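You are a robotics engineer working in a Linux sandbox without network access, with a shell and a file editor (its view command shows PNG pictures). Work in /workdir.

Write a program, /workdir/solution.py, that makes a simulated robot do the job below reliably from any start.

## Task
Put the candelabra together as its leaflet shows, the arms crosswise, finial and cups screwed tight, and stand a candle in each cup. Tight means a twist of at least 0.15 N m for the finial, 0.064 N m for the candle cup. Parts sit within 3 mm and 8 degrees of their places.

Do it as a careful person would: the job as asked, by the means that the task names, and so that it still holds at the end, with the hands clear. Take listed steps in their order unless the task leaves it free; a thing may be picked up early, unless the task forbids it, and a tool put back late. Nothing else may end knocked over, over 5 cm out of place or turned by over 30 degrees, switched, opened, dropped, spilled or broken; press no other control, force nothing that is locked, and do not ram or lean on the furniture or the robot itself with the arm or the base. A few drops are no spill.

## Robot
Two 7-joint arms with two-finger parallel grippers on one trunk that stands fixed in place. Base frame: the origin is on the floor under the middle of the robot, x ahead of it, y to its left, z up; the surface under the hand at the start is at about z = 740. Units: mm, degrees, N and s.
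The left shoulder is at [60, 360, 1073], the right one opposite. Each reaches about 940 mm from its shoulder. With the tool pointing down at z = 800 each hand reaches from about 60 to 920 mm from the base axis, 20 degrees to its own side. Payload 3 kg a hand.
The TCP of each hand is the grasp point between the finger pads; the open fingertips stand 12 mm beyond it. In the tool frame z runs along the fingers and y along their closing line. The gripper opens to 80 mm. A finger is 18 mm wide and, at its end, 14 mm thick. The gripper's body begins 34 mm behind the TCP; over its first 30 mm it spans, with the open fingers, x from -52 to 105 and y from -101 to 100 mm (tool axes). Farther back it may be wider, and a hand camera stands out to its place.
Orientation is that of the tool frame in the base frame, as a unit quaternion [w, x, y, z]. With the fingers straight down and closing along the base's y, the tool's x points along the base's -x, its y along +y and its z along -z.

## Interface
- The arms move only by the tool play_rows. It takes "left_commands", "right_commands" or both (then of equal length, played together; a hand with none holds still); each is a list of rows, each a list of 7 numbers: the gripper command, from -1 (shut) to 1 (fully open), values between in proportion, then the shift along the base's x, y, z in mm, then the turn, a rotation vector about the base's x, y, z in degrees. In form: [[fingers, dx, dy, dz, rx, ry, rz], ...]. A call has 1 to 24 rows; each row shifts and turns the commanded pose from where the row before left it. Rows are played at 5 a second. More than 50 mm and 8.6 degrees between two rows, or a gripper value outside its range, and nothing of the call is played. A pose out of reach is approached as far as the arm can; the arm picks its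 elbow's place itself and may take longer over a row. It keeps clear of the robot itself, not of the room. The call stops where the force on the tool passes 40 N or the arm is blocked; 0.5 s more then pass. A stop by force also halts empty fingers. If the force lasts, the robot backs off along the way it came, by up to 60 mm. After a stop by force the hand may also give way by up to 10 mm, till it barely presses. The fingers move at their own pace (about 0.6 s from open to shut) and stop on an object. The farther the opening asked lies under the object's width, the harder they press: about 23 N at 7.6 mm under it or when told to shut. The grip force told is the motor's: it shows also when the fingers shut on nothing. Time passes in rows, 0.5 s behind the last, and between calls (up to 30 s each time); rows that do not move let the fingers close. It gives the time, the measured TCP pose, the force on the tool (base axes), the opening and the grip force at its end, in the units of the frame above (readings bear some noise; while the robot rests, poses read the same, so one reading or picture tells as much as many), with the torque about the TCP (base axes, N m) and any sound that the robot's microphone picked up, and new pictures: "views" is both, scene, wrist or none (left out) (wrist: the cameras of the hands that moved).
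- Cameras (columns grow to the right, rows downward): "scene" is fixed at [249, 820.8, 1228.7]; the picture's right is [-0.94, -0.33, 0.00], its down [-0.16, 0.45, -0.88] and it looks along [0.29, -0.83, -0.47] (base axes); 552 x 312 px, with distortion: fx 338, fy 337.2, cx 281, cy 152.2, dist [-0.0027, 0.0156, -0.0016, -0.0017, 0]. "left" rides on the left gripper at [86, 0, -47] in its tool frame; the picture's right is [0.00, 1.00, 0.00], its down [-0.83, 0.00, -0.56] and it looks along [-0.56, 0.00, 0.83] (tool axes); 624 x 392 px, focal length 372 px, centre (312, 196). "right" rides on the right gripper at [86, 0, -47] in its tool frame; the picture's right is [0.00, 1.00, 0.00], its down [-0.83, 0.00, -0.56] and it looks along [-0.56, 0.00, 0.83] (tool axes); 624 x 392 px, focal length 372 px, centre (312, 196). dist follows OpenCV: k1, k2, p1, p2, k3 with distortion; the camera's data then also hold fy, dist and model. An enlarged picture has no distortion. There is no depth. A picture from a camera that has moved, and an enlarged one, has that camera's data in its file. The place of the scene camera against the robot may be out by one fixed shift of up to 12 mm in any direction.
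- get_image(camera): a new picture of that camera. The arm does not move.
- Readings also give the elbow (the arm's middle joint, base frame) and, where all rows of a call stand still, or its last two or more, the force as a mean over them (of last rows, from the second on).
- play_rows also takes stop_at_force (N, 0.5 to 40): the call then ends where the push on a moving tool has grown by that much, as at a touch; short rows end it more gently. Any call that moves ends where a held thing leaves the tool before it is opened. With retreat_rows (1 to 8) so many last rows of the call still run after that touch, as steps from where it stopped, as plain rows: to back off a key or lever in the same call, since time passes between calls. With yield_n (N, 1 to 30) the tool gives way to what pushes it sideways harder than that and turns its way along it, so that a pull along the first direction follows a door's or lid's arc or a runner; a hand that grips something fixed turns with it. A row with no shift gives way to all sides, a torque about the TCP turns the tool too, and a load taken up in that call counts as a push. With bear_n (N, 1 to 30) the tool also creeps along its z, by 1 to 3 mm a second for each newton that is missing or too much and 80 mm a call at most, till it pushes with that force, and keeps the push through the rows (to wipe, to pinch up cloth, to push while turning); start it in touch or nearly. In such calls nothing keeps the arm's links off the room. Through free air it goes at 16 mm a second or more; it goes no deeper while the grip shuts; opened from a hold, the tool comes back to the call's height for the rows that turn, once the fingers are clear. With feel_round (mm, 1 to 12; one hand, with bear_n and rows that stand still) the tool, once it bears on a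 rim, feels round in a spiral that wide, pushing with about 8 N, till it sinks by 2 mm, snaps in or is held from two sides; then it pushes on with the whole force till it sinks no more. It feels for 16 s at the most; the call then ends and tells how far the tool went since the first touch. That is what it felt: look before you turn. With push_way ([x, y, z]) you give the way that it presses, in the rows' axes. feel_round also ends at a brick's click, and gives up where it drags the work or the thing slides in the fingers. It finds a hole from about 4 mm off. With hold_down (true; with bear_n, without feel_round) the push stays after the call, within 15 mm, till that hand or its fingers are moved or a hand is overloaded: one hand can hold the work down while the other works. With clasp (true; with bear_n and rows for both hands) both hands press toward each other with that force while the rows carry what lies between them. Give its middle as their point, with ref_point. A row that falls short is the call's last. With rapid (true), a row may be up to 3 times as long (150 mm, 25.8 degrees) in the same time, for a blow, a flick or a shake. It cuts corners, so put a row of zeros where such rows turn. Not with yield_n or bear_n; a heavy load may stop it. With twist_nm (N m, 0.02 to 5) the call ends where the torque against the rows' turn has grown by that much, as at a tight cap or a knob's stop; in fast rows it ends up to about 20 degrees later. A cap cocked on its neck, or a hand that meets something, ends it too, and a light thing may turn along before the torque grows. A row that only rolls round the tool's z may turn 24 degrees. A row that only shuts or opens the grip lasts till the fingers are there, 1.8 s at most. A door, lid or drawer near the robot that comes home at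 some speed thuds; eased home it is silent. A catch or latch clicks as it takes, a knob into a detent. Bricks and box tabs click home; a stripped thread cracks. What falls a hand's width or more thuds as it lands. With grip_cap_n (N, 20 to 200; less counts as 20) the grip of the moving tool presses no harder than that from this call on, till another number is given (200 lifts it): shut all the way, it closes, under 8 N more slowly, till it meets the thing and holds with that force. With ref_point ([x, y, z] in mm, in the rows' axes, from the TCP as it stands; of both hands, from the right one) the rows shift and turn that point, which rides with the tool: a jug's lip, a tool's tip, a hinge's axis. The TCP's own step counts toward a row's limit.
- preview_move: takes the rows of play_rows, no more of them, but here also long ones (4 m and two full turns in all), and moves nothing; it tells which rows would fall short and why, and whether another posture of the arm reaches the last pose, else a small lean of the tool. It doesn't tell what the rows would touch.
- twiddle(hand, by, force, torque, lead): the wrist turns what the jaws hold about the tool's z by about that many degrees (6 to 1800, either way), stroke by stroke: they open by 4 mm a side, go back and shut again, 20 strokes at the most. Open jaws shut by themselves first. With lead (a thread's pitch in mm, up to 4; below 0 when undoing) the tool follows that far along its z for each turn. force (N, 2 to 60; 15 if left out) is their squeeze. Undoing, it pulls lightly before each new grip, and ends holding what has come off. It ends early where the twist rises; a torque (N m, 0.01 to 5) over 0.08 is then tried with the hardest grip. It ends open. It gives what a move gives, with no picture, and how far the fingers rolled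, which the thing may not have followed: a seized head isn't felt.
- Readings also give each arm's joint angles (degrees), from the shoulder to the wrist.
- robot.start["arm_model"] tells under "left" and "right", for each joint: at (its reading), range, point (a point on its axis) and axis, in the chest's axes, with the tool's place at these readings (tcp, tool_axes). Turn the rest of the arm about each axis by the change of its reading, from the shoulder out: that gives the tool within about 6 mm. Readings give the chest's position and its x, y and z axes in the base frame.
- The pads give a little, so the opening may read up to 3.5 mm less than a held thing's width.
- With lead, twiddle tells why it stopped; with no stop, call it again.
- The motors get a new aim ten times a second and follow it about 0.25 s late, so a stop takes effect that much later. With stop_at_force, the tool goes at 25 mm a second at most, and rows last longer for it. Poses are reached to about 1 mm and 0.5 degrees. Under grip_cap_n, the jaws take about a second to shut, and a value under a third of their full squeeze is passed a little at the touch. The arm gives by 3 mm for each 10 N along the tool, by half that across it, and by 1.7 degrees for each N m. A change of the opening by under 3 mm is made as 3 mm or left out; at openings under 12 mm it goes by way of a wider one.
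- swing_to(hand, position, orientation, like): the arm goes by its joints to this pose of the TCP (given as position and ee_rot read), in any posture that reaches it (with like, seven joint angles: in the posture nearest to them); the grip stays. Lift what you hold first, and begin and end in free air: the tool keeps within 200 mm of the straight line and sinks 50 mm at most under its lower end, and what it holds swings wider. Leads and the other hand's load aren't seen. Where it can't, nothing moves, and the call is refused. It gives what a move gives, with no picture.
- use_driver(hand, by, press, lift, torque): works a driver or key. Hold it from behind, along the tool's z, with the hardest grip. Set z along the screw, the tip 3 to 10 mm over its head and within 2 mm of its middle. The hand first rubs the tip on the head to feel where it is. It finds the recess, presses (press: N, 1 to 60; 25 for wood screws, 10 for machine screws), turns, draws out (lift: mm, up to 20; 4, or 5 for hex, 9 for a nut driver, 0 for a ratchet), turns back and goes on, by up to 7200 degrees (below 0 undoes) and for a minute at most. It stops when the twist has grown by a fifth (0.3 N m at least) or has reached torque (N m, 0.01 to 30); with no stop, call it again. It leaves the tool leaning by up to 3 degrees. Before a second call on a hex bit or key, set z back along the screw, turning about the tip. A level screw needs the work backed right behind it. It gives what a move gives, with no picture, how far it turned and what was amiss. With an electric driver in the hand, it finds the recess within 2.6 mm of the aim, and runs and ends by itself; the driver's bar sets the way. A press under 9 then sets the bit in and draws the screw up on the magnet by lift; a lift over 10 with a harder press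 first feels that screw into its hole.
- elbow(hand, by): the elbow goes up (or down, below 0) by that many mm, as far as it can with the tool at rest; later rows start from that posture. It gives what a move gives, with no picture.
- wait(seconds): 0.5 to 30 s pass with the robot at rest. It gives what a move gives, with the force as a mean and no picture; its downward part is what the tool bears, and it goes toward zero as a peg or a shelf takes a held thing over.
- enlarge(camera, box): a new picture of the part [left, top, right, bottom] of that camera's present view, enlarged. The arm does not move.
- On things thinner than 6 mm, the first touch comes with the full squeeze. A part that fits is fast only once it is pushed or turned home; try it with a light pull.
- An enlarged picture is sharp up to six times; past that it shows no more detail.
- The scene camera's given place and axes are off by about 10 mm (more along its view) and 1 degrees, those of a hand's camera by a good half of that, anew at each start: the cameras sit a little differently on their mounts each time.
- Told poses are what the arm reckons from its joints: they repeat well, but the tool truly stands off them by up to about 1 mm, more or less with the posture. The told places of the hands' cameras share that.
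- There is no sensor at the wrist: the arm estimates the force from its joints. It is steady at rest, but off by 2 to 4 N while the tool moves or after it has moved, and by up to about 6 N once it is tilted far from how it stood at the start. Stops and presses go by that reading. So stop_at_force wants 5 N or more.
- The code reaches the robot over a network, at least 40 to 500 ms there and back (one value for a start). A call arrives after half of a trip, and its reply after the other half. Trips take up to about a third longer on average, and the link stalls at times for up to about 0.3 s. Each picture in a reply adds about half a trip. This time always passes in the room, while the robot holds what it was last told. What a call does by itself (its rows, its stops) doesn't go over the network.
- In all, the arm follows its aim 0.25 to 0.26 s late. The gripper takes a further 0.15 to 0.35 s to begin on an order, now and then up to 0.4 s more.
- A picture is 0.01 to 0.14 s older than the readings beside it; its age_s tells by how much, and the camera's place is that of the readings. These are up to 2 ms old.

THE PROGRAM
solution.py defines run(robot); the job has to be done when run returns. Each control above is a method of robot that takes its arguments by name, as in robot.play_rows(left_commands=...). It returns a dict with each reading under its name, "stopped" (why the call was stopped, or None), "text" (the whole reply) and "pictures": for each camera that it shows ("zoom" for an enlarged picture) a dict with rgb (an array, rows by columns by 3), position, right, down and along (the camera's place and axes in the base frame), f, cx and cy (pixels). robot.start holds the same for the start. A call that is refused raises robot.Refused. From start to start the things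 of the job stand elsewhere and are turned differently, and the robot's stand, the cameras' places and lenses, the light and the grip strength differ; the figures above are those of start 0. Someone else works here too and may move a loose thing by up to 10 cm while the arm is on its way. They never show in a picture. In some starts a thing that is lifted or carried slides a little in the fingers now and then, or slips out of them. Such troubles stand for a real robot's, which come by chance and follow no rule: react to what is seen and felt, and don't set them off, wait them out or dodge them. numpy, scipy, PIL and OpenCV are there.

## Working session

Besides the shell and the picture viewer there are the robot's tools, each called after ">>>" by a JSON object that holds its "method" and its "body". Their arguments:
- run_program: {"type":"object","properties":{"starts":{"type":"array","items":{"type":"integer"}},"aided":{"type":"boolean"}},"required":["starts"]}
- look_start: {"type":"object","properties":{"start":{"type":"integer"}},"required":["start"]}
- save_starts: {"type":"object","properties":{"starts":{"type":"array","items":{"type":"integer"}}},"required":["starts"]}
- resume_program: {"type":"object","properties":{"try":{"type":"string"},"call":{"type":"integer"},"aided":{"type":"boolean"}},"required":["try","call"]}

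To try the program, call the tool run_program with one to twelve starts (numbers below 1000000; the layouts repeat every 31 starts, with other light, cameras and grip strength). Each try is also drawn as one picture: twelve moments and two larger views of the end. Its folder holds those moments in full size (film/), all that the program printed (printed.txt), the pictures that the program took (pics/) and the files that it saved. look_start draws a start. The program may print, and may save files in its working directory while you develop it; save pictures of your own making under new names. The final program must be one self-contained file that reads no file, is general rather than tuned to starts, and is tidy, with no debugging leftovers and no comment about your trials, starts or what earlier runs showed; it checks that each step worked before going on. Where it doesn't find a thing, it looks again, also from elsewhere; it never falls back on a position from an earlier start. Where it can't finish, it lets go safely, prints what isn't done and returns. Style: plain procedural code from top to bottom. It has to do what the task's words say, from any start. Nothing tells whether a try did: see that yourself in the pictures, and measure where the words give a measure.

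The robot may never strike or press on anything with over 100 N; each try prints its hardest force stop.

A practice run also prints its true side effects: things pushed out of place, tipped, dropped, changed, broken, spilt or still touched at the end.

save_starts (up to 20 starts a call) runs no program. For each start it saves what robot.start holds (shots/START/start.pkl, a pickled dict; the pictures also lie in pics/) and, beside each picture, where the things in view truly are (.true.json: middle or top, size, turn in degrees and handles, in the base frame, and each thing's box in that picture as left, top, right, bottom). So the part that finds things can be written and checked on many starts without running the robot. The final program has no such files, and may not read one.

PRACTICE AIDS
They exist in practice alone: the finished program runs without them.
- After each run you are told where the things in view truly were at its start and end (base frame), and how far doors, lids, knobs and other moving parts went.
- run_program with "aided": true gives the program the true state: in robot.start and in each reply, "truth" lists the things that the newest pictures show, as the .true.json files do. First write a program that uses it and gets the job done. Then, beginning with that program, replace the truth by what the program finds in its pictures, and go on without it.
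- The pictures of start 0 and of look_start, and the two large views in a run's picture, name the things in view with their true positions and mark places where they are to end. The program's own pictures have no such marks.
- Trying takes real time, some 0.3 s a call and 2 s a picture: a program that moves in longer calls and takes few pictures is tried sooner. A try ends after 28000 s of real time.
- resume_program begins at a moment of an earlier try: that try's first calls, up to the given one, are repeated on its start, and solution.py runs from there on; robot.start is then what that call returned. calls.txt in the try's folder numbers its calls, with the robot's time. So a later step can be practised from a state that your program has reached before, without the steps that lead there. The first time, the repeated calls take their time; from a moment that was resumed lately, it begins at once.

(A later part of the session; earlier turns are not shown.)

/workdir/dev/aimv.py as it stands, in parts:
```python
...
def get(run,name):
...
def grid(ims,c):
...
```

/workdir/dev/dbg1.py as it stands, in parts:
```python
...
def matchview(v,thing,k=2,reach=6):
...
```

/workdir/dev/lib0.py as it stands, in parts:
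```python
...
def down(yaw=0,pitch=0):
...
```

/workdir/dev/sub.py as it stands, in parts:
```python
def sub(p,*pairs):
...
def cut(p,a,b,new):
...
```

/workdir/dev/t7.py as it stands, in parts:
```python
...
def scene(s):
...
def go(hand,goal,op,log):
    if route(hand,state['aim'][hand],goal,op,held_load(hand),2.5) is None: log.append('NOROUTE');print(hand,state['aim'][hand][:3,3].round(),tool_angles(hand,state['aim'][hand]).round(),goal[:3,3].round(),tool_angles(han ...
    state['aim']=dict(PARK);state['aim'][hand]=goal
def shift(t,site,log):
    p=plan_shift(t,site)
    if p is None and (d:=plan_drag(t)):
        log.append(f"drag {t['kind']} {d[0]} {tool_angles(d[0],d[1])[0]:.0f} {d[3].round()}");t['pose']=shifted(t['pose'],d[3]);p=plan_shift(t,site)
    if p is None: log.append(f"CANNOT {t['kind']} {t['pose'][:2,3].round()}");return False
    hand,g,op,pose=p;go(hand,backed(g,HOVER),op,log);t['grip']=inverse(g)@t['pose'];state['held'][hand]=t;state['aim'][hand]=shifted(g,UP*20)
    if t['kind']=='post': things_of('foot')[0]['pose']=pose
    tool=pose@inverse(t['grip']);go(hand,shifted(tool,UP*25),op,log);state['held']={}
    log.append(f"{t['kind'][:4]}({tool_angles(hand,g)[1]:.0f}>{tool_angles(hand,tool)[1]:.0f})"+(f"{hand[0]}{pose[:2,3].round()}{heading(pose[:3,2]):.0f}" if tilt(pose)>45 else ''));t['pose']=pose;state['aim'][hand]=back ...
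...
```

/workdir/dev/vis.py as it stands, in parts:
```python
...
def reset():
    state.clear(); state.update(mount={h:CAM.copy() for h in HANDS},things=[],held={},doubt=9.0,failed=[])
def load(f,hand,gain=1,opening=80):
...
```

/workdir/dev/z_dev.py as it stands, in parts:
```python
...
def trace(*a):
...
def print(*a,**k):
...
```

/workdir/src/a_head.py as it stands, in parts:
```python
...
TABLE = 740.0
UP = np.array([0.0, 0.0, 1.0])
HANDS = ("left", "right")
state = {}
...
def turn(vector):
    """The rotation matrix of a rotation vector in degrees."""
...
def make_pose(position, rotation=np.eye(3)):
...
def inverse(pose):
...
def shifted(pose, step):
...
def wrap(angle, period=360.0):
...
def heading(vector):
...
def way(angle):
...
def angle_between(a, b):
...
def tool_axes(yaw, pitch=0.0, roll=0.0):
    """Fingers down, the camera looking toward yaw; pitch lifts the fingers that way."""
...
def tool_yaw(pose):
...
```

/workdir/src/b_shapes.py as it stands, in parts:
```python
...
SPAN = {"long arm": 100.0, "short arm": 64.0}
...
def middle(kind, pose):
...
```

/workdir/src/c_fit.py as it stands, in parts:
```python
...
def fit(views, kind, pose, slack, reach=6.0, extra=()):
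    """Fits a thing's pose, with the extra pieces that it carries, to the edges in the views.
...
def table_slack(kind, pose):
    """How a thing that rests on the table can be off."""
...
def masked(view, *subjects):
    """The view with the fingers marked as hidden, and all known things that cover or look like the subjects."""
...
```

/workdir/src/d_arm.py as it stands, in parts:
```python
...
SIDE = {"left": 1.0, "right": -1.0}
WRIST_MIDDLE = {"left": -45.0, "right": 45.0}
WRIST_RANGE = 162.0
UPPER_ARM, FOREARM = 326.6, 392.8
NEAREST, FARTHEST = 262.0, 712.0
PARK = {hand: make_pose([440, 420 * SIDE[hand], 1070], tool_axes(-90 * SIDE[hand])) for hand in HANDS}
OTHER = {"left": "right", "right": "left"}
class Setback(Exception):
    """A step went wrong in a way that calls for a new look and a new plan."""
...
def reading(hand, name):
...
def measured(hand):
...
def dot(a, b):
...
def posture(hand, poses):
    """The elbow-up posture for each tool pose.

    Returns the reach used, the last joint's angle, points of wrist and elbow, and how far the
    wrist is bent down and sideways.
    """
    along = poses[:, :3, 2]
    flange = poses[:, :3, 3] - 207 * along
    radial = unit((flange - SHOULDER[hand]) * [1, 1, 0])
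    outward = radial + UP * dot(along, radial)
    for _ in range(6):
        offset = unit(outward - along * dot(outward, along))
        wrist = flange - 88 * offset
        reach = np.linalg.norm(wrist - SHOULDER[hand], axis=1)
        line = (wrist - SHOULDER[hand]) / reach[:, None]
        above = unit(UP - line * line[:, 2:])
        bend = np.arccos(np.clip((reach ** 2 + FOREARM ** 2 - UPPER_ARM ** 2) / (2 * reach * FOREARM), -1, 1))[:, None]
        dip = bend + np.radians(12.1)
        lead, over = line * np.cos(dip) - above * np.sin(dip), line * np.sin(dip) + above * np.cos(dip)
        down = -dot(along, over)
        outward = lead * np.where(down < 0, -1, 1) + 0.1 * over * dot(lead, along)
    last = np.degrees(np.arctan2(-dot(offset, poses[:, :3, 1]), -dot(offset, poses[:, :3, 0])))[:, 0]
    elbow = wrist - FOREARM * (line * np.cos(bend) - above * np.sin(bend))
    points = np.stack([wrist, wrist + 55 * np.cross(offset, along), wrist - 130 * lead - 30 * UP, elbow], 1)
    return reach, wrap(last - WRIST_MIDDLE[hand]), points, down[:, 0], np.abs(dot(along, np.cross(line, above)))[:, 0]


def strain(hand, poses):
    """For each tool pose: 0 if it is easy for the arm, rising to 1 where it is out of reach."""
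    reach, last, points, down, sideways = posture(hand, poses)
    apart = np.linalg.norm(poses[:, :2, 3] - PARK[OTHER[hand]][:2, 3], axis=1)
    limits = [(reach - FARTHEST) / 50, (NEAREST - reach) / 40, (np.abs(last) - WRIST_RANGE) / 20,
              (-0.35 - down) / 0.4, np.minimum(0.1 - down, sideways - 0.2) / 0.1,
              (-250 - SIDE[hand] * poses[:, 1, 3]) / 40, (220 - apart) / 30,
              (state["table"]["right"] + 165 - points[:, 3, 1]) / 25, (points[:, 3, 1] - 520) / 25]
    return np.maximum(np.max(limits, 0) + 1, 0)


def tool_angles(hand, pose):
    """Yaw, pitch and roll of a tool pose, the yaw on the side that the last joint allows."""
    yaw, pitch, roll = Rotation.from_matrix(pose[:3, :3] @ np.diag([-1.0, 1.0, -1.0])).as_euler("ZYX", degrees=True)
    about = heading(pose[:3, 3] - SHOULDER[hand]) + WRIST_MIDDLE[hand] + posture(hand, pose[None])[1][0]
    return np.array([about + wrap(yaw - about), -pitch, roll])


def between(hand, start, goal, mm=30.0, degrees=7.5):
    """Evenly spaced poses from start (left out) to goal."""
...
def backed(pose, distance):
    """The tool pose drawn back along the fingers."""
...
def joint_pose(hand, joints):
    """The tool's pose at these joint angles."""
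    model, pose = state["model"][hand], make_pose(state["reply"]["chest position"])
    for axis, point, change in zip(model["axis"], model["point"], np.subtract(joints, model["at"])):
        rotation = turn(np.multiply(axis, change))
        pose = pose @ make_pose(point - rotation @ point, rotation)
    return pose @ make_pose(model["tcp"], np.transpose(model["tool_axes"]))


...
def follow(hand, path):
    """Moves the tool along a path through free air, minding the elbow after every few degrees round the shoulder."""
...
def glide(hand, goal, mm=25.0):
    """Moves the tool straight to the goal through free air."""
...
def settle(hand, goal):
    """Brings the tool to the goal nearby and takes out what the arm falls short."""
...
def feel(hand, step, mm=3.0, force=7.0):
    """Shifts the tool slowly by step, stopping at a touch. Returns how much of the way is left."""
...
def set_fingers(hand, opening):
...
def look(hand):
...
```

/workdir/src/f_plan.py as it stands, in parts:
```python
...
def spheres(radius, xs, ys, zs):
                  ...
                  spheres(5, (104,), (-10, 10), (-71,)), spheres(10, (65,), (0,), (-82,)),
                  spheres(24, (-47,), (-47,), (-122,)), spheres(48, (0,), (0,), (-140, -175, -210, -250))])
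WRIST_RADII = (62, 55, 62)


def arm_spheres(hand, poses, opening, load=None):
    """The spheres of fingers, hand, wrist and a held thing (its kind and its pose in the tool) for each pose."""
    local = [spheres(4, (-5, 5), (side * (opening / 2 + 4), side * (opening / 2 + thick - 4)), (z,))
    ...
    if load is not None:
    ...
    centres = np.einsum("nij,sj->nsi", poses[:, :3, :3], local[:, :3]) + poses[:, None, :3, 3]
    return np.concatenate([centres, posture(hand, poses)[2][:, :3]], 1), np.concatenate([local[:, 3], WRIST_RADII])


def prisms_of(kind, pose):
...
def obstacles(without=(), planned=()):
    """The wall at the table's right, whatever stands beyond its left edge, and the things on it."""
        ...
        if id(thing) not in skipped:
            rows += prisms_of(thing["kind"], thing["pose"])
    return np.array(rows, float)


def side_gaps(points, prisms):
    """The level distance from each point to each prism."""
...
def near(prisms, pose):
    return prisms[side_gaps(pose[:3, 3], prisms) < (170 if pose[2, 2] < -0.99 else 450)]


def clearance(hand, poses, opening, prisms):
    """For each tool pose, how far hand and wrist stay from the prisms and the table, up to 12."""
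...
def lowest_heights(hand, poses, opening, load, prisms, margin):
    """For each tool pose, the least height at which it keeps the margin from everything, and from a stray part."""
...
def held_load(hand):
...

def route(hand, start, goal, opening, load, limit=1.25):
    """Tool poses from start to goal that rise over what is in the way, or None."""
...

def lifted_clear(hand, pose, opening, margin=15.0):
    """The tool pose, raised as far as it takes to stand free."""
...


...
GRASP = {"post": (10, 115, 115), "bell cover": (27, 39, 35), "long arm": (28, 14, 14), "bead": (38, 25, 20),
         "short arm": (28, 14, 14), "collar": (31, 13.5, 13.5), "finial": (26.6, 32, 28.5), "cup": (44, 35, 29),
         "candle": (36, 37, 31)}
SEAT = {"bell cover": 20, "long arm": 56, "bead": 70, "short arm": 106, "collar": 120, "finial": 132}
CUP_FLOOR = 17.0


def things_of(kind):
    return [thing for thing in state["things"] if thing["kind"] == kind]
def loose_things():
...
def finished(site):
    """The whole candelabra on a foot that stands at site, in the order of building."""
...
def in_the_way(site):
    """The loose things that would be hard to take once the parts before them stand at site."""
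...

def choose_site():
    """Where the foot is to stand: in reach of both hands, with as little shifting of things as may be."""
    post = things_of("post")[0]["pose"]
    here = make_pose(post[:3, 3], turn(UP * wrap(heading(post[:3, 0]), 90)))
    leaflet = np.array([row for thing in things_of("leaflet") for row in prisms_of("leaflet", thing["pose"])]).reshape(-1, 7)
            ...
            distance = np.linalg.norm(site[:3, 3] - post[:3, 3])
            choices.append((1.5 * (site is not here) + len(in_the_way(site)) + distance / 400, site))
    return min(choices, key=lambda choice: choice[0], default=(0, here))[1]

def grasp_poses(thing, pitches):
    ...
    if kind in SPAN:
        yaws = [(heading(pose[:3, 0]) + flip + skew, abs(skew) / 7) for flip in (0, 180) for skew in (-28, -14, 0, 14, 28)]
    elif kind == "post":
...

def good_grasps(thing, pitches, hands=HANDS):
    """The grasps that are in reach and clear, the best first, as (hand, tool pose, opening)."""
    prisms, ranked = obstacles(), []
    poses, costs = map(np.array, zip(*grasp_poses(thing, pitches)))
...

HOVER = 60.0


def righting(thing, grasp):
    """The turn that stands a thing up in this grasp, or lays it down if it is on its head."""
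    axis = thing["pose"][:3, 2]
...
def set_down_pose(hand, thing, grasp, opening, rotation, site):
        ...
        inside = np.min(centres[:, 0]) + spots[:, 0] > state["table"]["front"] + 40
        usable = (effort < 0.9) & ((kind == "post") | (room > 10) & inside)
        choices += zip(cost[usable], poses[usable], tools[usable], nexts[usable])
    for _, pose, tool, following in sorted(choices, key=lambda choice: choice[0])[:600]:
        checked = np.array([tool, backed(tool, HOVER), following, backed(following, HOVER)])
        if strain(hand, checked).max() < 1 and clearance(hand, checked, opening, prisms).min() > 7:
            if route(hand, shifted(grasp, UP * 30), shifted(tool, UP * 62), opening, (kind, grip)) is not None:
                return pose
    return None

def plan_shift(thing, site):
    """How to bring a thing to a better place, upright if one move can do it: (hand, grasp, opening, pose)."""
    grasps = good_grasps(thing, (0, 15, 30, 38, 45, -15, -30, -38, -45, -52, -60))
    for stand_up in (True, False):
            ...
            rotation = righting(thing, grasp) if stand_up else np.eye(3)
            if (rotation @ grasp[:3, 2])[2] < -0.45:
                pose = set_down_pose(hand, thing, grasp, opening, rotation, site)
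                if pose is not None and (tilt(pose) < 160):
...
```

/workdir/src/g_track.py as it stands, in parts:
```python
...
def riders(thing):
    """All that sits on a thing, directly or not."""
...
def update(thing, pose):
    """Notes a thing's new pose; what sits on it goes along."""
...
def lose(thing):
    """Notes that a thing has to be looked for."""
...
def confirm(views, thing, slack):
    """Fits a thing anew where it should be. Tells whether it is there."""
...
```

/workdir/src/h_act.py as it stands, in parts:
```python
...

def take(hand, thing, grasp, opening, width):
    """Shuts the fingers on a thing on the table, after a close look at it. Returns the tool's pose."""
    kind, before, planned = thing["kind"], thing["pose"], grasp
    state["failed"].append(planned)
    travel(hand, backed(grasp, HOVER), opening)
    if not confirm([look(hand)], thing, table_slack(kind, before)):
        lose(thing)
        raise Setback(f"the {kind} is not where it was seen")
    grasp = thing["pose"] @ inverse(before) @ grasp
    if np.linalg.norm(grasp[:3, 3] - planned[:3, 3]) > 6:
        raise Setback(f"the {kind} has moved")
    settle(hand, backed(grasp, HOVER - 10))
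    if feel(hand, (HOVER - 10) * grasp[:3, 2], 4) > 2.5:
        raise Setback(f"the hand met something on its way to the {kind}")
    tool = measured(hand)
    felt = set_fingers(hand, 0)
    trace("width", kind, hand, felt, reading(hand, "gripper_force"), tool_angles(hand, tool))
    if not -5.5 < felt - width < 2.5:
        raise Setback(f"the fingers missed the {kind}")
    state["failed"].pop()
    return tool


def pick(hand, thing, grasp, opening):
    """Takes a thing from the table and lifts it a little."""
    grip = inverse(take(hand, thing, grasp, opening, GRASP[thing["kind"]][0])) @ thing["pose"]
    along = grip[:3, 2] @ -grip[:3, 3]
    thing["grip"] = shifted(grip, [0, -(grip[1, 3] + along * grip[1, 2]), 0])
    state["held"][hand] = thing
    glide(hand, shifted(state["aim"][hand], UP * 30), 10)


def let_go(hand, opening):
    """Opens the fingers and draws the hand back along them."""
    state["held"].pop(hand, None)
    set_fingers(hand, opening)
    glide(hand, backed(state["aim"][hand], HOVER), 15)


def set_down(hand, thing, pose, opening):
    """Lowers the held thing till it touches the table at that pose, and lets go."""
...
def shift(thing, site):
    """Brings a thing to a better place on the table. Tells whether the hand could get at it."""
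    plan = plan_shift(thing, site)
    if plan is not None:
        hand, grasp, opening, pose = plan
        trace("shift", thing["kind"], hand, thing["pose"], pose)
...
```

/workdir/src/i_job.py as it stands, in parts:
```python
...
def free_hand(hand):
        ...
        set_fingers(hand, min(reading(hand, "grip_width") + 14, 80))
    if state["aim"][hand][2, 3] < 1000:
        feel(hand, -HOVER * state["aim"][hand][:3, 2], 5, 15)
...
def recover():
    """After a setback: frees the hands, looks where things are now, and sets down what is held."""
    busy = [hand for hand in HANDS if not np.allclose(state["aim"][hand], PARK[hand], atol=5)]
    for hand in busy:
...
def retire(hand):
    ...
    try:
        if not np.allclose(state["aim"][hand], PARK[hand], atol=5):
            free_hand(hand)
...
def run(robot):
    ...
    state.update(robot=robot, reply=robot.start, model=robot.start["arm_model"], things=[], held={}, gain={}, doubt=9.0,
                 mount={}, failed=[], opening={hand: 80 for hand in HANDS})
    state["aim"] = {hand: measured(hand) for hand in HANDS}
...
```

View /workdir/v.png

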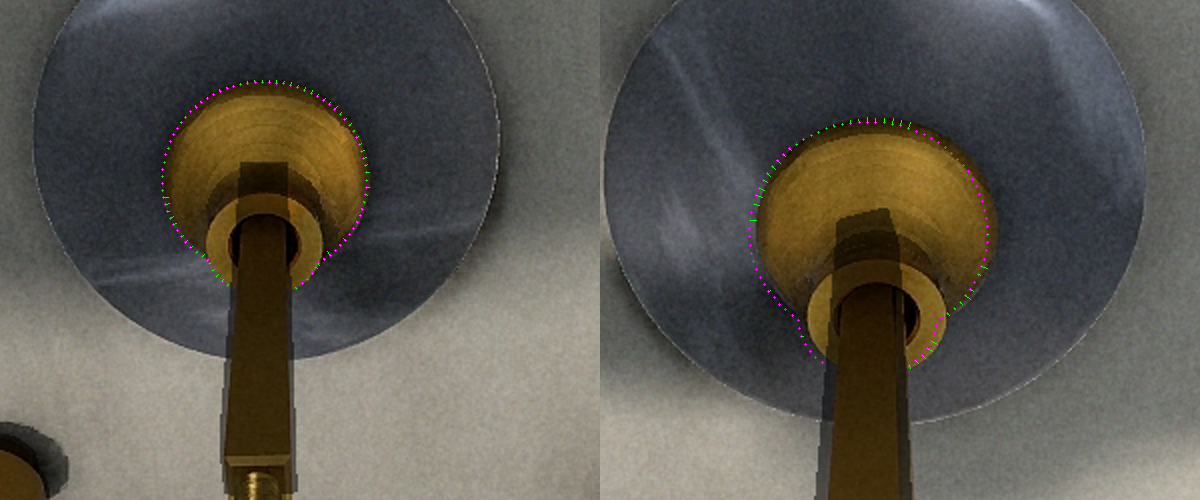

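```bash
cd /workdir/dev; grep -E "^#(152|164|167|170) " ../runs/026_start43/log.txt | cut -c1-140; echo; grep -B1 "foot is not where" ../runs/026_start{40,57,38,42,43,35,32}/log.txt | grep "fit post" | cut -c8-90 | head -20
```

```text
#152 t228    grip bell cover [0.86, 0.88, 0.25, 0.12, 0.0] [0.0, -0.0, 0.4] free 0.96 [0.1, 0.4, -0.3] 3.17
#152 t228    truth a foot[550, -61, 813] y-90
#152 t228    fit post 0.89 [-0.0, 0.4, 0.0] <550.0,-60.5,740.0 y0.1 t0.0>
#164 t249    fit post 1.00 [-0.1, -2.9, 0.0] <549.9,-63.4,740.0 y0.1 t0.0>
#164 t249    fit bell cover 0.00 none None
#164 t249 seated bell cover None
#167 t251    fit post 1.00 [0.1, 1.2, 0.0] <549.9,-62.2,740.0 y0.1 t0.0>
#167 t251    fit bell cover 0.00 none None
#167 t251 seated bell cover None
#170 t255    fit post 0.95 [16.2, -4.9, 0.0] <566.1,-67.1,740.0 y0.1 t0.0>
#170 t255    fit bell cover 0.00 none None
#170 t255 seated bell cover None
#170 t255 PRINT setback: the bell cover is not in its place

/026_start40/log.txt-#219 t340    fit post 0.52 none None
/026_start57/log.txt-#675 t1522    fit post 0.52 none None
/026_start57/log.txt-#790 t1712    fit post 0.53 none None
/026_start38/log.txt-#820 t1802    fit post 0.50 none None
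/026_start42/log.txt-#224 t376    fit post 0.45 none None
/026_start43/log.txt-#677 t1009    fit post 0.53 none None
/026_start43/log.txt-#804 t1194    fit post 0.50 none None
/026_start43/log.txt-#932 t1373    fit post 0.52 none None
```

```bash
cd /workdir/dev; python3 - <<'E'
from dbg1 import *
ims=[]
for r,n in(('40',219),('57',675),('57',790),('38',820),('43',677),('43',804)):
    for p in('aim','seat'):
        if os.path.exists(f'/workdir/runs/026_start{r}/{p}_{n}.pkl'):
            V=get('026_start'+r,f'{p}_{n}');print(r,p,n,len(V))
            ims.append(matchview(V[-1],things_of('post')[0],1,4))
cv2.imwrite('/workdir/v.png',grid(ims,3))
E
```

```text
40 aim 219 2
57 aim 675 2
57 aim 790 2
38 aim 820 2
```

View /workdir/v.png

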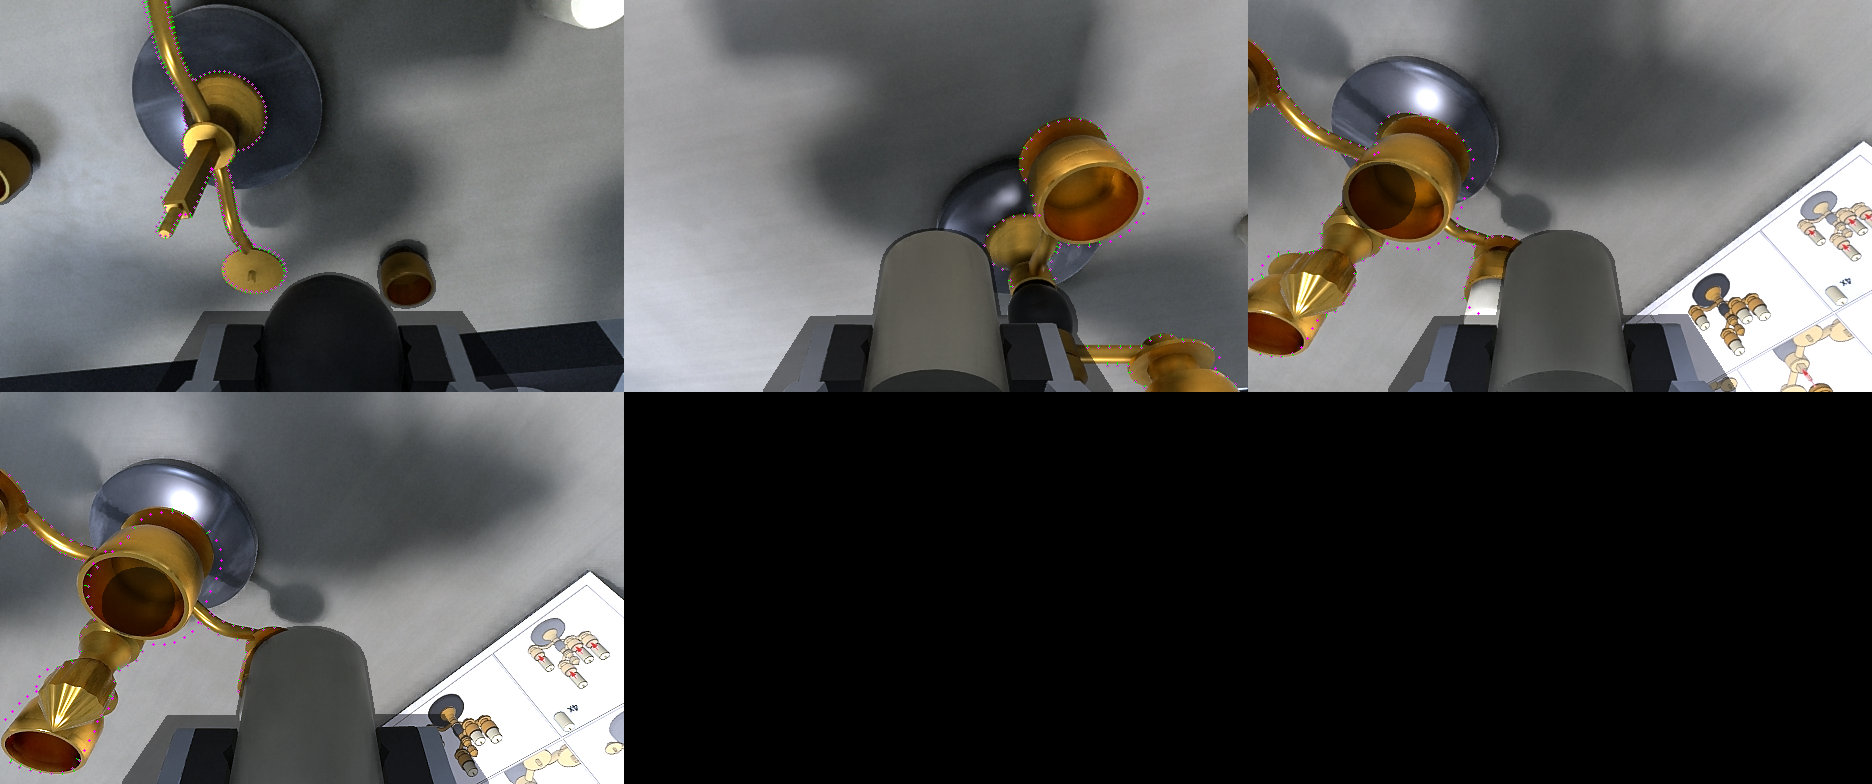

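```bash
cd /workdir/dev; cat > ff.py <<'E'
from aimv import *
import vis,re
vis.__dict__['trace']=lambda *a:None
out=[]
for f in sorted(glob.glob('/workdir/runs/026_*/seat_*.pkl')+glob.glob('/workdir/runs/026_*/aim_*.pkl')):
    run,name=f.split('/')[-2],f.split('/')[-1][:-4]
    V=get(run,name);foot=things_of('foot')[0];post=things_of('post')[0]
    p,s,sh=fit([masked(v,foot) for v in V],'foot',post['pose'],[5,5,None,0,0,0],6)
    out.append((name[:3]=='aim',len(riders(post)),s,sh,np.linalg.norm(p[:2,3]-post['pose'][:2,3])))
    if s>0.45 and sh>0.15 and out[-1][-1]>2.0: print(run,name,len(riders(post)),round(s,2),round(sh,2),(p[:2,3]-post['pose'][:2,3]).round(1))
R=np.array(out)
for aim in(0,1):
  for lo,hi in((0,4),(4,8),(8,20)):
    m=(R[:,0]==aim)&(R[:,1]>=lo)&(R[:,1]<hi);print(aim,lo,hi,m.sum(),'support',np.percentile(R[m,2],[5,25,50]).round(2),'shown',np.percentile(R[m,3],[5,25,50]).round(2),'move',np.percentile(R[m,4],[50,90,100]).round(1))
E
python3 ff.py
```

```text
026_start32 aim_627 10 0.56 0.62 [ 0.6 -2.4]
026_start32 aim_831 14 0.57 0.58 [ 0.2 -3.5]
026_start32 seat_555 9 0.49 0.66 [-2.1 -0.8]
026_start32 seat_663 11 0.62 0.69 [ 1.7 -3.4]
026_start32 seat_727 13 0.53 0.67 [-1.9 -1.1]
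026_start32 seat_843 15 0.66 0.7 [-0.2 -2.9]
026_start35 aim_185 2 0.63 0.54 [0.9 2.4]
026_start35 aim_866 10 0.53 0.64 [ 0.8 -2.6]
026_start35 seat_1053 15 0.61 0.7 [ 0.2 -2.4]
026_start35 seat_904 11 0.53 0.71 [ 0.2 -3.4]
026_start35 seat_988 13 0.51 0.68 [-1.5  1.6]
026_start37 aim_157 1 0.64 0.76 [-0.2  2.1]
026_start37 seat_254 3 0.6 0.85 [ 2.1 -0.2]
026_start38 aim_1170 14 0.56 0.59 [ 1.  -2.7]
026_start38 aim_532 7 0.58 0.47 [ 2.3 -1.8]
026_start38 aim_705 10 0.61 0.63 [ 0.1 -2.5]
026_start38 aim_756 11 0.51 0.39 [ 1.2 -2.9]
026_start38 seat_1182 15 0.65 0.71 [ 0.5 -3.1]
026_start38 seat_570 8 0.62 0.69 [3.9 1.4]
026_start38 seat_739 11 0.6 0.68 [ 0.8 -3. ]
026_start38 seat_802 13 0.54 0.69 [-3.2 -0.7]
026_start40 aim_624 10 0.64 0.63 [ 0.6 -2. ]
026_start40 aim_678 11 0.46 0.39 [-0.  -2.8]
026_start40 aim_768 14 0.57 0.6 [ 0.2 -3.3]
026_start40 seat_534 9 0.64 0.61 [-1.5 -1.6]
026_start40 seat_660 11 0.72 0.71 [ 0.2 -4. ]
026_start40 seat_779 15 0.58 0.71 [-0.3 -3.4]
026_start43 seat_167 2 0.53 0.77 [0.7 2.9]
026_start57 aim_418 7 0.53 0.46 [ 2.5 -1.2]
026_start57 aim_615 10 0.5 0.68 [-1.2 -5. ]
026_start57 aim_675 11 0.54 0.39 [ 3.1 -2. ]
026_start57 aim_714 11 0.79 0.35 [ 2.5 -3.3]
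026_start57 aim_828 13 0.7 0.55 [-0.5 -2. ]
026_start57 seat_457 8 0.5 0.69 [2.9 0.6]
026_start57 seat_516 9 0.46 0.69 [-3.8 -1.9]
026_start57 seat_652 11 0.69 0.33 [-0.6 -4.8]
026_start57 seat_732 12 0.61 0.65 [ 1.7 -1.9]
0 0 4 25 support [0.33 0.44 0.48] shown [0.69 0.73 0.78] move [1.3 2.  3. ]
0 4 8 35 support [0.35 0.42 0.48] shown [0.46 0.48 0.54] move [1.1 1.8 2.6]
0 8 20 39 support [0.4  0.49 0.55] shown [0.23 0.59 0.68] move [2.2 3.8 4.8]
1 0 4 36 support [0.42 0.49 0.57] shown [0.41 0.58 0.68] move [1.  1.7 2.6]
1 4 8 30 support [0.3  0.42 0.5 ] shown [0.15 0.29 0.42] move [0.9 1.8 2.9]
1 8 20 38 support [0.46 0.5  0.56] shown [0.37 0.4  0.59] move [1.6 3.3 5.1]
```

```bash
cd /workdir/dev; cat sub.py; python3 - <<'E'
import pickle,glob
print({tuple(round(v) for v in pickle.load(open(f,'rb'))['chest position']) for f in glob.glob('/workdir/shots/*/start.pkl')})
from sub import *
D='/workdir/src/d_arm.py';F='/workdir/src/f_plan.py';G='/workdir/src/g_track.py';H='/workdir/src/h_act.py';I='/workdir/src/i_job.py'
sub(D,'NEAREST, FARTHEST = 262.0, 712.0','NEAREST, FARTHEST = 262.0, 715.5',
'''    Returns the reach used, the last joint's angle, points of wrist and elbow, and how far the
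    wrist is bent down and sideways.
''','''    Returns the reach used, the last joint's angle, the elbow, the ways along the forearm and from
    the wrist to the tool's axis, and how far the wrist is bent down and sideways.
''',
'''    points = np.stack([wrist, wrist + 55 * np.cross(offset, along), wrist - 130 * lead - 30 * UP, elbow], 1)
    return reach, wrap(last - WRIST_MIDDLE[hand]), points, down[:, 0], np.abs(dot(along, np.cross(line, above)))[:, 0]
''','''    return {"reach": reach, "last": wrap(last - WRIST_MIDDLE[hand]), "elbow": elbow, "lead": lead, "offset": offset,
            "down": down[:, 0], "sideways": np.abs(dot(along, np.cross(line, above)))[:, 0]}
''',
'''    reach, last, points, down, sideways = posture(hand, poses)
''','''    arm = posture(hand, poses)
''',
'''    limits = [(reach - FARTHEST) / 50, (NEAREST - reach) / 40, (np.abs(last) - WRIST_RANGE) / 20,
              (-0.35 - down) / 0.4, np.minimum(0.1 - down, sideways - 0.2) / 0.1,
''','''    limits = [(arm["reach"] - FARTHEST) / 50, (NEAREST - arm["reach"]) / 40, (np.abs(arm["last"]) - WRIST_RANGE) / 20,
              (-0.35 - arm["down"]) / 0.4, np.minimum(0.1 - arm["down"], arm["sideways"] - 0.2) / 0.1,
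''',
'''(state["table"]["right"] + 165 - points[:, 3, 1]) / 25, (points[:, 3, 1] - 520) / 25]''','''(state["table"]["right"] + 165 - arm["elbow"][:, 1]) / 25, (arm["elbow"][:, 1] - 520) / 25]''',
'''posture(hand, pose[None])[1][0]''','''posture(hand, pose[None])["last"][0]''')
sub(F,'''spheres(24, (-47,), (-47,), (-122,)), spheres(48, (0,), (0,), (-140, -175, -210, -250))])
WRIST_RADII = (62, 55, 62)
''','''spheres(24, (-47,), (-47, 47), (-122,)), spheres(48, (0,), (0,), (-140, -175, -210, -250))])


def wrist_spheres(hand, poses):
    """Wrist and forearm with the bulge on their inner side, also as a wandering elbow would swing them."""
    arm, along = posture(hand, poses), poses[:, :3, 2]
    swing = np.radians(22 + 90 * np.minimum(arm["sideways"], 0.45) * (arm["down"] < 0.6))[:, None]
    centres = []
    for angle in (-swing, 0, swing):
        offset = arm["offset"] * np.cos(angle) + np.cross(along, arm["offset"]) * np.sin(angle)
        wrist = poses[:, :3, 3] - 207 * along - 88 * offset
        bulge = wrist - 75 * SIDE[hand] * np.cross(offset, along)
        centres += [wrist, (wrist + bulge) / 2, bulge, bulge - 90 * arm["lead"], wrist - 130 * arm["lead"] - 30 * UP]
    return np.stack(centres, 1), [56, 56, 56, 48, 60] * 3
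''',
'''    return np.concatenate([centres, posture(hand, poses)[2][:, :3]], 1), np.concatenate([local[:, 3], WRIST_RADII])
''','''    wrist, radii = wrist_spheres(hand, poses)
    return np.concatenate([centres, wrist], 1), np.concatenate([local[:, 3], radii])
''',
'''            rows += prisms_of(thing["kind"], thing["pose"])
    return np.array(rows, float)''','''            rows += prisms_of(thing["kind"], thing["pose"])
            if thing.get("lost"):
                rows.append((*thing["pose"][:2, 3], 0, 0, 0, 170, TABLE + 185))
    return np.array(rows, float)''',
'''< (170 if pose[2, 2] < -0.99 else 450)]''','''< (240 if pose[2, 2] < -0.99 else 480)]''')
cut(F,'def route(hand','def lifted_clear','''def detours(hand, start, goal):
    """Lists of stops from start to goal: straight, or with the turning done at one spot."""
    half_way = (start[:3, 3] + goal[:3, 3]) / 2
    spots = (half_way, start[:3, 3], goal[:3, 3], [560, 230 * SIDE[hand], half_way[2]], [600, 0, half_way[2]])
    turns = [(start[:3, :3], goal[:3, :3])]
    if max(start[2, 2], goal[2, 2]) > -0.99:
        turns.append((tool_axes(tool_yaw(start)), tool_axes(tool_yaw(goal))))
    return [[start, goal]] + [[start, make_pose(spot, first), make_pose(spot, last), goal] for first, last in turns for spot in spots]


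def route(hand, start, goal, opening, load):
    """Tool poses from start to goal that rise over what is in the way, or None.

    They strain the arm little more, and come no nearer to a wall, than start or goal do.
    """
    prisms, ends = obstacles(), np.array([start, goal])
    centres, radii = arm_spheres(hand, ends, opening, load)
    gaps = np.min(side_gaps(centres, prisms) - radii[:, None], (0, 1))
    prisms[:, 5] += np.minimum(gaps - 24, 0) * (prisms[:, 6] > 1250)
    easy = max(1.1, strain(hand, ends).max() + 0.05)
    best_cost, best = np.inf, None
    for stops in detours(hand, start, goal):
        poses = np.array([start] + [pose for a, b in zip(stops, stops[1:]) for pose in between(hand, a, b, 16, 4)])
        heights = np.maximum(lowest_heights(hand, poses, opening, load, prisms, 18), min(start[2, 3], goal[2, 3]))
        heights = ndimage.maximum_filter1d(heights, 3, mode="nearest")
        steps = np.arange(len(poses))
        tops = np.concatenate([heights, [start[2, 3], goal[2, 3]]])
        heights = np.max(tops - 12.0 * np.abs(steps[:, None] - np.concatenate([steps, steps[[0, -1]]])), 1)
        poses[:, 2, 3] = np.minimum(np.maximum.accumulate(heights), np.maximum.accumulate(heights[::-1])[::-1])
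        rise, effort = heights.max() - max(start[2, 3], goal[2, 3]), strain(hand, poses).max()
        cost = rise + 2 * len(poses) + 1000 * max(effort - easy, 0)
        if heights.max() < 1200 and effort < easy + 0.15 and cost < best_cost:
            best_cost, best = cost, poses
            if rise < 130 and effort < easy:
                break
    if best is None:
        return None
    path = list(best[2:-1:2]) + [best[-1]]
    if best[0][2, 3] > start[2, 3] + 1:
        path = between(hand, start, best[0]) + [best[0]] + path
    if best[-1][2, 3] > goal[2, 3] + 1:
        path = path + [best[-1]] + between(hand, best[-1], goal)
    return path + [goal] * (not np.allclose(path[-1], goal))


def accessible(hand, pose, opening):
    """Whether the empty hand can get from its rest to the start of this grasp, and so also away from it."""
    return route(hand, PARK[hand], backed(pose, HOVER), opening, None) is not None


def travel(hand, goal, opening=None):
    """Takes the tool to the goal, after the other hand has gone out of the way."""
    if goal is not PARK[hand] and not parked(OTHER[hand]):
        travel(OTHER[hand], PARK[OTHER[hand]], None if OTHER[hand] in state["held"] else 80)
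    opening = state["opening"][hand] if opening is None else opening
    width, start = max(opening, reading(hand, "grip_width")), state["aim"][hand]
    for stops in ([start, goal], [start, PARK[hand], goal]):
        paths = [route(hand, a, b, width, held_load(hand)) for a, b in zip(stops, stops[1:])]
        if all(paths):
            state["opening"][hand] = opening
            for path in paths:
                follow(hand, path)
            return
    raise Setback(f"the {hand} hand finds no free way")


def parked(hand):
    return np.allclose(state["aim"][hand], PARK[hand], atol=5)


''')
sub(F,'''for flip in (0, 180) for skew in (-28, -14, 0, 14, 28)]''','''for flip in (0, 180) for skew in (-14, 0, 14)]''','abs(skew) / 7','abs(skew) / 3',
'''        usable = (effort < 0.9) & ((kind == "post") | (room > 10) & inside)
''','''        usable = (effort < 0.9) & ((kind == "post") | (room > 10) & inside)
        for other, pose in state["awkward"]:
            if other == kind != "post" and angle_between(pose[:3, 2], axes[:, 2]) < 20:
                usable &= np.linalg.norm((spots - middle(kind, pose))[:, :2], axis=1) > 35
''',
'''            if route(hand, shifted(grasp, UP * 30), shifted(tool, UP * 62), opening, (kind, grip)) is not None:
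                return pose
''','''            if (route(hand, shifted(grasp, UP * 30), shifted(tool, UP * 62), opening, (kind, grip))
                    and accessible(hand, tool, opening) and accessible(hand, following, opening)):
                return pose
''',
'''            if (rotation @ grasp[:3, 2])[2] < -0.45:
''','''            if (rotation @ grasp[:3, 2])[2] < -0.45 and accessible(hand, grasp, opening):
''')
sub(H,'''    plan = plan_shift(thing, site)
    if plan is not None:
''','''    state["awkward"].append((thing["kind"], thing["pose"]))
    plan = plan_shift(thing, site)
    if plan is not None:
''')
cut(H,'def take(hand','def let_go','''def take(hand, thing, grasp, opening, width):
    """Shuts the fingers on a thing on the table, after a close look at it. Returns the tool's pose.

    A grasp that fails by itself stays on the list of those that aren't tried again.
    """
    kind, before, planned = thing["kind"], thing["pose"], grasp
    state["failed"].append(planned)
    travel(hand, backed(grasp, HOVER), opening)
    there = confirm([look(hand)], thing, table_slack(kind, before))
    grasp = thing["pose"] @ inverse(before) @ grasp
    if not there or np.linalg.norm(grasp[:3, 3] - planned[:3, 3]) > 6:
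        state["failed"].pop()
        if not there:
            lose(thing)
        raise Setback(f"the {kind} is not where it was seen")
    settle(hand, backed(grasp, HOVER - 10))
    if feel(hand, (HOVER - 10) * grasp[:3, 2], 4) > 2.5:
        raise Setback(f"the hand met something on its way to the {kind}")
    tool = measured(hand)
    felt = set_fingers(hand, 0)
    trace("width", kind, hand, felt, reading(hand, "gripper_force"), tool_angles(hand, tool))
    if not -5.5 < felt - width < 2.5:
        raise Setback(f"the fingers missed the {kind}")
    state["failed"].pop()
    return tool


def pick(hand, thing, grasp, opening):
    """Takes a thing from the table and lifts it a little. The fingers centre it, and square up an arm."""
    tool = take(hand, thing, grasp, opening, GRASP[thing["kind"]][0])
    if thing["kind"] in SPAN:
        skew = wrap(tool_yaw(tool) - heading(thing["pose"][:3, 0]), 180)
        update(thing, thing["pose"] @ make_pose(0, turn(UP * skew)))
    grip = inverse(tool) @ thing["pose"]
    along = grip[:3, 2] @ -grip[:3, 3]
    thing["grip"] = shifted(grip, [0, -(grip[1, 3] + along * grip[1, 2]), 0])
    state["held"][hand] = thing
    glide(hand, shifted(state["aim"][hand], UP * 30), 10)


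''')
sub(I,'mount={}, failed=[],','mount={}, failed=[], awkward=[],','''    busy = [hand for hand in HANDS if not np.allclose(state["aim"][hand], PARK[hand], atol=5)]''','''    busy = [hand for hand in HANDS if not parked(hand)]''',
'''        if not np.allclose(state["aim"][hand], PARK[hand], atol=5):''','''        if not parked(hand):''',
'''    if state["aim"][hand][2, 3] < 1000:''','''    if state["aim"][hand][2, 3] < (1000 if state["aim"][hand][2, 2] < -0.99 else TABLE + 50):''')
sub('vis.py','failed=[])','failed=[],awkward=[])')
sub('t7.py',"held_load(hand),2.5) is None","held_load(hand)) is None","    p=plan_shift(t,site)\n","    state['awkward'].append((t['kind'],t['pose']));p=plan_shift(t,site)\n")
E
(python3 t7.py $(seq 0 15) > a.txt 2>&1 & python3 t7.py $(seq 16 30) > b.txt 2>&1; wait); cat a.txt b.txt | cut -c1-260
```

```text
def sub(p,*pairs):
    s=open(p).read()
    for a,b in zip(pairs[::2],pairs[1::2]):
        assert a in s,(p,a)
        s=s.replace(a,b)
    open(p,'w').write(s)
def cut(p,a,b,new):
    s=open(p).read();i=s.index(a);j=s.index(b,i) if b else len(s)
    open(p,'w').write(s[:i]+new+s[j:])
{(0, 0, 1073)}
0 [ 490. -120.] 0 post(-0>-0) | drag long arm left 0 [-17.  30.   0.] long(15>15) coll(-45>-45) fini(-0>-0)l[647. 276.]106 fini(30>-60) w310 w105 w125 w125 w125 6
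1 [520. -60.] 0 post(-0>-0) | drag long arm left 0 [ 0. 35.  0.] long(-30>-30) fini(-0>-0)l[622. 235.]94 fini(30>-60) w310 w110 w125 w125 w125 6
2 [490. 120.] 0 shor(-0>-0) post(-0>-0) | fini(-0>-0)l[615. 299.]3 fini(30>-60) w310 w105 w115 w125 w124 18
3 [580. -90.] 0 post(-0>-0) | fini(30>-60) w310 w105 w125 w125 w125 7
4 [520.  30.] 0 long(-0>-0) post(-0>-0) | fini(-0>-0)l[475. 196.]78 fini(30>-60) w310 w115 w125 w125 w125 8
5 [550.  60.] 0 post(-0>-0) | fini(30>-60) w310 w120 w125 w125 w125 5
6 [490. 120.] 0 coll(-0>-0) post(-45>-45) | fini(-0>-0)r[700.  15.]-143 fini(30>-60) w310 w125 w115 w125 w124 13
7 [550.   0.] 0 cup(-0>-0) cup(-0>-0) post(-0>-0) | long(-30>-30) fini(-52>38) w310 w114 w125 w124 w125 15
8 [580. -90.] 0 cup(-0>-0) cand(-0>-0) post(-0>-0) | bead(15>15) fini(-0>-0)l[596. 104.]-10 fini(30>-60) w310 w120 w125 w125 w125 13
9 [ 550. -120.] 0 cup(-0>-0) post(-0>-0) | fini(30>-60) w310 w120 cup(-15>-15) w125 w124 cup(15>15) w125 9
10 [613. -17.] -24 | tight long arm 5 fini(-0>-0)l[734. 400.]124 fini(30>-60) w310 w124 w110 w124 cup(15>15) w125 5
11 [610.  30.] 0 bead(-0>-0) post(-0>-0) | fini(-52>38) w310 w115 w125 w125 w125 cand(30>30) cand(-15>-15) 15
12 [550. -60.] 0 cup(-0>-0) post(-0>-0) | drag short arm left -0 [-52.  30.   0.] shor(15>15) fini(30>-60) w310 w110 w125 w125 w125 cand(-38>-38) 12
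13 [610.  30.] 0 post(-0>-0) | bead(15>15) shor(15>15) fini(30>-60) w310 w115 w125 w125 cup(30>30) w125 7
14 [486. -19.] -15 cup(-0>-0) | fini(30>-60) w310 w125 w110 w125 w125 11
15 [610. -30.] 0 coll(-0>-0) post(-0>-0) | fini(30>-60) w310 w110 w125 w125 w125 6
16 [610. -30.] 0 post(-0>-0) | fini(-0>-0)l[562. 395.]95 fini(-52>38) w310 w110 w125 w125 cup(15>15) w125 cand(15>15) 13
17 [610. -30.] 0 coll(-0>-0) post(-0>-0) | tight long arm 7 fini(-0>-0)l[596. 286.]-13 fini(30>-60) w310 w110 w125 w125 cup(-15>-15) w125 11
18 [490.  30.] 0 post(15>15) | fini(-0>-0)l[583. 235.]96 fini(30>-60) w310 w120 w125 w125 w125 cand(30>30) 6
19 [490. -60.] 0 cup(-0>-0) post(-0>-0) | bead(15>15) fini(30>-60) w310 w109 w120 w125 cup(15>15) w125 9
20 [610. -30.] 0 cup(-0>-0) post(-0>-0) | bell(30>30) bead(-15>-15) fini(-0>-0)l[443. 138.]-47 fini(30>-60) w310 w110 w125 w125 w125 cand(15>15) 10
21 [580. -90.] 0 coll(-0>-0) post(-0>-0) | bead(15>15) fini(30>-60) w310 w105 w125 w125 cup(-38>-38) w125 cand(30>30) cand(-45>-45) 10
22 [490. -30.] 0 cup(-0>-0) post(-0>-0) | bead(30>30) tight short arm 7 fini(-0>-0)l[635. 203.]-6 fini(30>-60) w310 w115 w120 w125 w125 10
23 [580. -60.] 0 post(-0>-0) | fini(-0>-0)l[723. 356.]98 fini(30>-60) w310 w109 w125 w125 cup(30>30) w125 6
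24 [ 490. -120.] 0 cup(-0>-0) post(-0>-0) | bead(15>15) fini(-0>-0)r[663.  -2.]-46 fini(30>-60) w310 w105 w115 w124 w125 10
25 [580. -90.] 0 cup(-0>-0) post(-0>-0) | long(-30>-30) fini(30>-60) w310 w105 w125 w125 w125 cand(15>15) 8
26 [640.   0.] 0 cand(-0>-0) post(-0>-0) | fini(-0>-0)l[705. 340.]53 fini(30>-60) w310 w110 CANNOT cup [840.  27.] w125 w124 cand(45>45) 8
27 [610. -30.] 0 shor(-0>-0) cup(-0>-0) post(-0>-0) | tight short arm 5 fini(-0>-0)l[745. 180.]180 fini(30>-60) w310 w110 w125 w125 cup(15>15) w125 8
28 [580. -60.] 0 post(-0>-0) | fini(-52>38) w310 w109 w125 w125 cup(30>30) w125 12
29 [490. -60.] 0 cup(-0>-0) post(-0>-0) | fini(-0>-0)l[711.  57.]68 fini(30>-60) w310 w120 w120 w125 w125 8
30 [ 490. -120.] 0 cup(-0>-0) post(-0>-0) | coll(-45>-45) fini(30>-60) w310 w125 w115 w125 w125 11
```

```bash
cd /workdir/dev; python3 - <<'E'
from sub import *
F='/workdir/src/f_plan.py'
sub(F,'''def choose_site():
    """Where the foot is to stand: in reach of both hands, with as little shifting of things as may be."""
    post = things_of("post")[0]["pose"]
''','''def screened(site, far):
    """How many of the far things, each given with its grasps, would be out of reach behind what is built at site."""
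    parts, count = finished(site), 0
    for kind, grasps in far:
        before = parts[:max(i for i, part in enumerate(parts) if part["kind"] == kind)]
        prisms = np.array([row for part in before for row in prisms_of(part["kind"], part["pose"])])
        count += not any(clearance(hand, [pose], opening, prisms)[0] > 11 for hand, pose, opening in grasps)
    return count


def choose_site():
    """Where the foot is to stand: in reach of both hands, with as little shifting of things as may be."""
    post = things_of("post")[0]["pose"]
    far = [(thing["kind"], good_grasps(thing, PITCHES, without=things_of("post"))) for thing in loose_things()
           if not good_grasps(thing, (0,), without=state["things"])]
''',
'''            choices.append((1.5 * (site is not here) + len(in_the_way(site)) + distance / 400, site))''',
'''            choices.append((1.5 * (site is not here) + len(in_the_way(site)) + 4 * screened(site, far) + distance / 400, site))''',
'def good_grasps(thing, pitches, hands=HANDS):','def good_grasps(thing, pitches, hands=HANDS, without=()):',
'''    prisms, ranked = obstacles(), []''','''    prisms, ranked = obstacles(without), []''',
'''good_grasps(thing, (0, 15, 30, 38, 45, -15, -30, -38, -45, -52, -60))''','''good_grasps(thing, PITCHES)''',
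'''

HOVER = 60.0

''','''
''',
'''CUP_FLOOR = 17.0
''','''CUP_FLOOR = 17.0
HOVER = 60.0
PITCHES = (0, 15, 30, 38, 45, -15, -30, -38, -45, -52, -60)
''')
E
python3 - <<'E'
from t7 import *
for s in(0,30):
    scene(s);t=things_of('collar')[0];print(s,t['pose'][:3,3],[(u['kind'],u['pose'][:2,3].round()) for u in state['things'] if np.linalg.norm(u['pose'][:3,3]-t['pose'][:3,3])<250])
    for h,p,o in good_grasps(t,PITCHES+(22,26,34,-22,-26,-34),without=things_of('post'))[:40]: print(h[0],tool_angles(h,p)[:2].round(),posture(h,p[None])['reach'].round(),clearance(h,[p,backed(p,25),backed(p,60)],o,obstacles()).min().round(),end='; ')
    print()
E
python3 t7.py 26 21 12 0
```

```text
0 [911. 216. 740.] [('long arm', array([793.,  25.])), ('collar', array([911., 216.]))]
l [-40.  34.] [712.] 6.0; l [130. -45.] [712.] 6.0; l [140. -45.] [705.] 6.0; l [130. -45.] [712.] 5.0; 
30 [916. 235. 740.] [('long arm', array([762., 166.])), ('collar', array([916., 235.]))]
l [140. -45.] [707.] 12.0; l [130. -45.] [715.] 12.0; l [-40.  34.] [715.] 6.0; l [130. -52.] [712.] 10.0; 
26 [610. -30.] 0 cup(-0>-0) cand(-0>-0) post(-0>-0) | fini(-0>-0)l[705. 340.]53 fini(30>-60) w310 w110 w125 cup(30>30) w125 w125 cand(45>45) 13
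21 [580. -90.] 0 coll(-0>-0) post(-0>-0) | bead(15>15) fini(30>-60) w310 w105 w125 w125 cup(-38>-38) w125 cand(30>30) cand(-45>-45) 16
12 [550. -60.] 0 cup(-0>-0) post(-0>-0) | drag short arm left -0 [-52.  30.   0.] shor(15>15) fini(30>-60) w310 w110 w125 w125 w125 cand(-38>-38) 16
0 [ 490. -120.] 0 post(-0>-0) | drag long arm left 0 [-17.  30.   0.] long(15>15) coll(-45>-45) fini(-0>-0)l[647. 276.]106 fini(30>-60) w310 w105 w125 w125 w125 8
```

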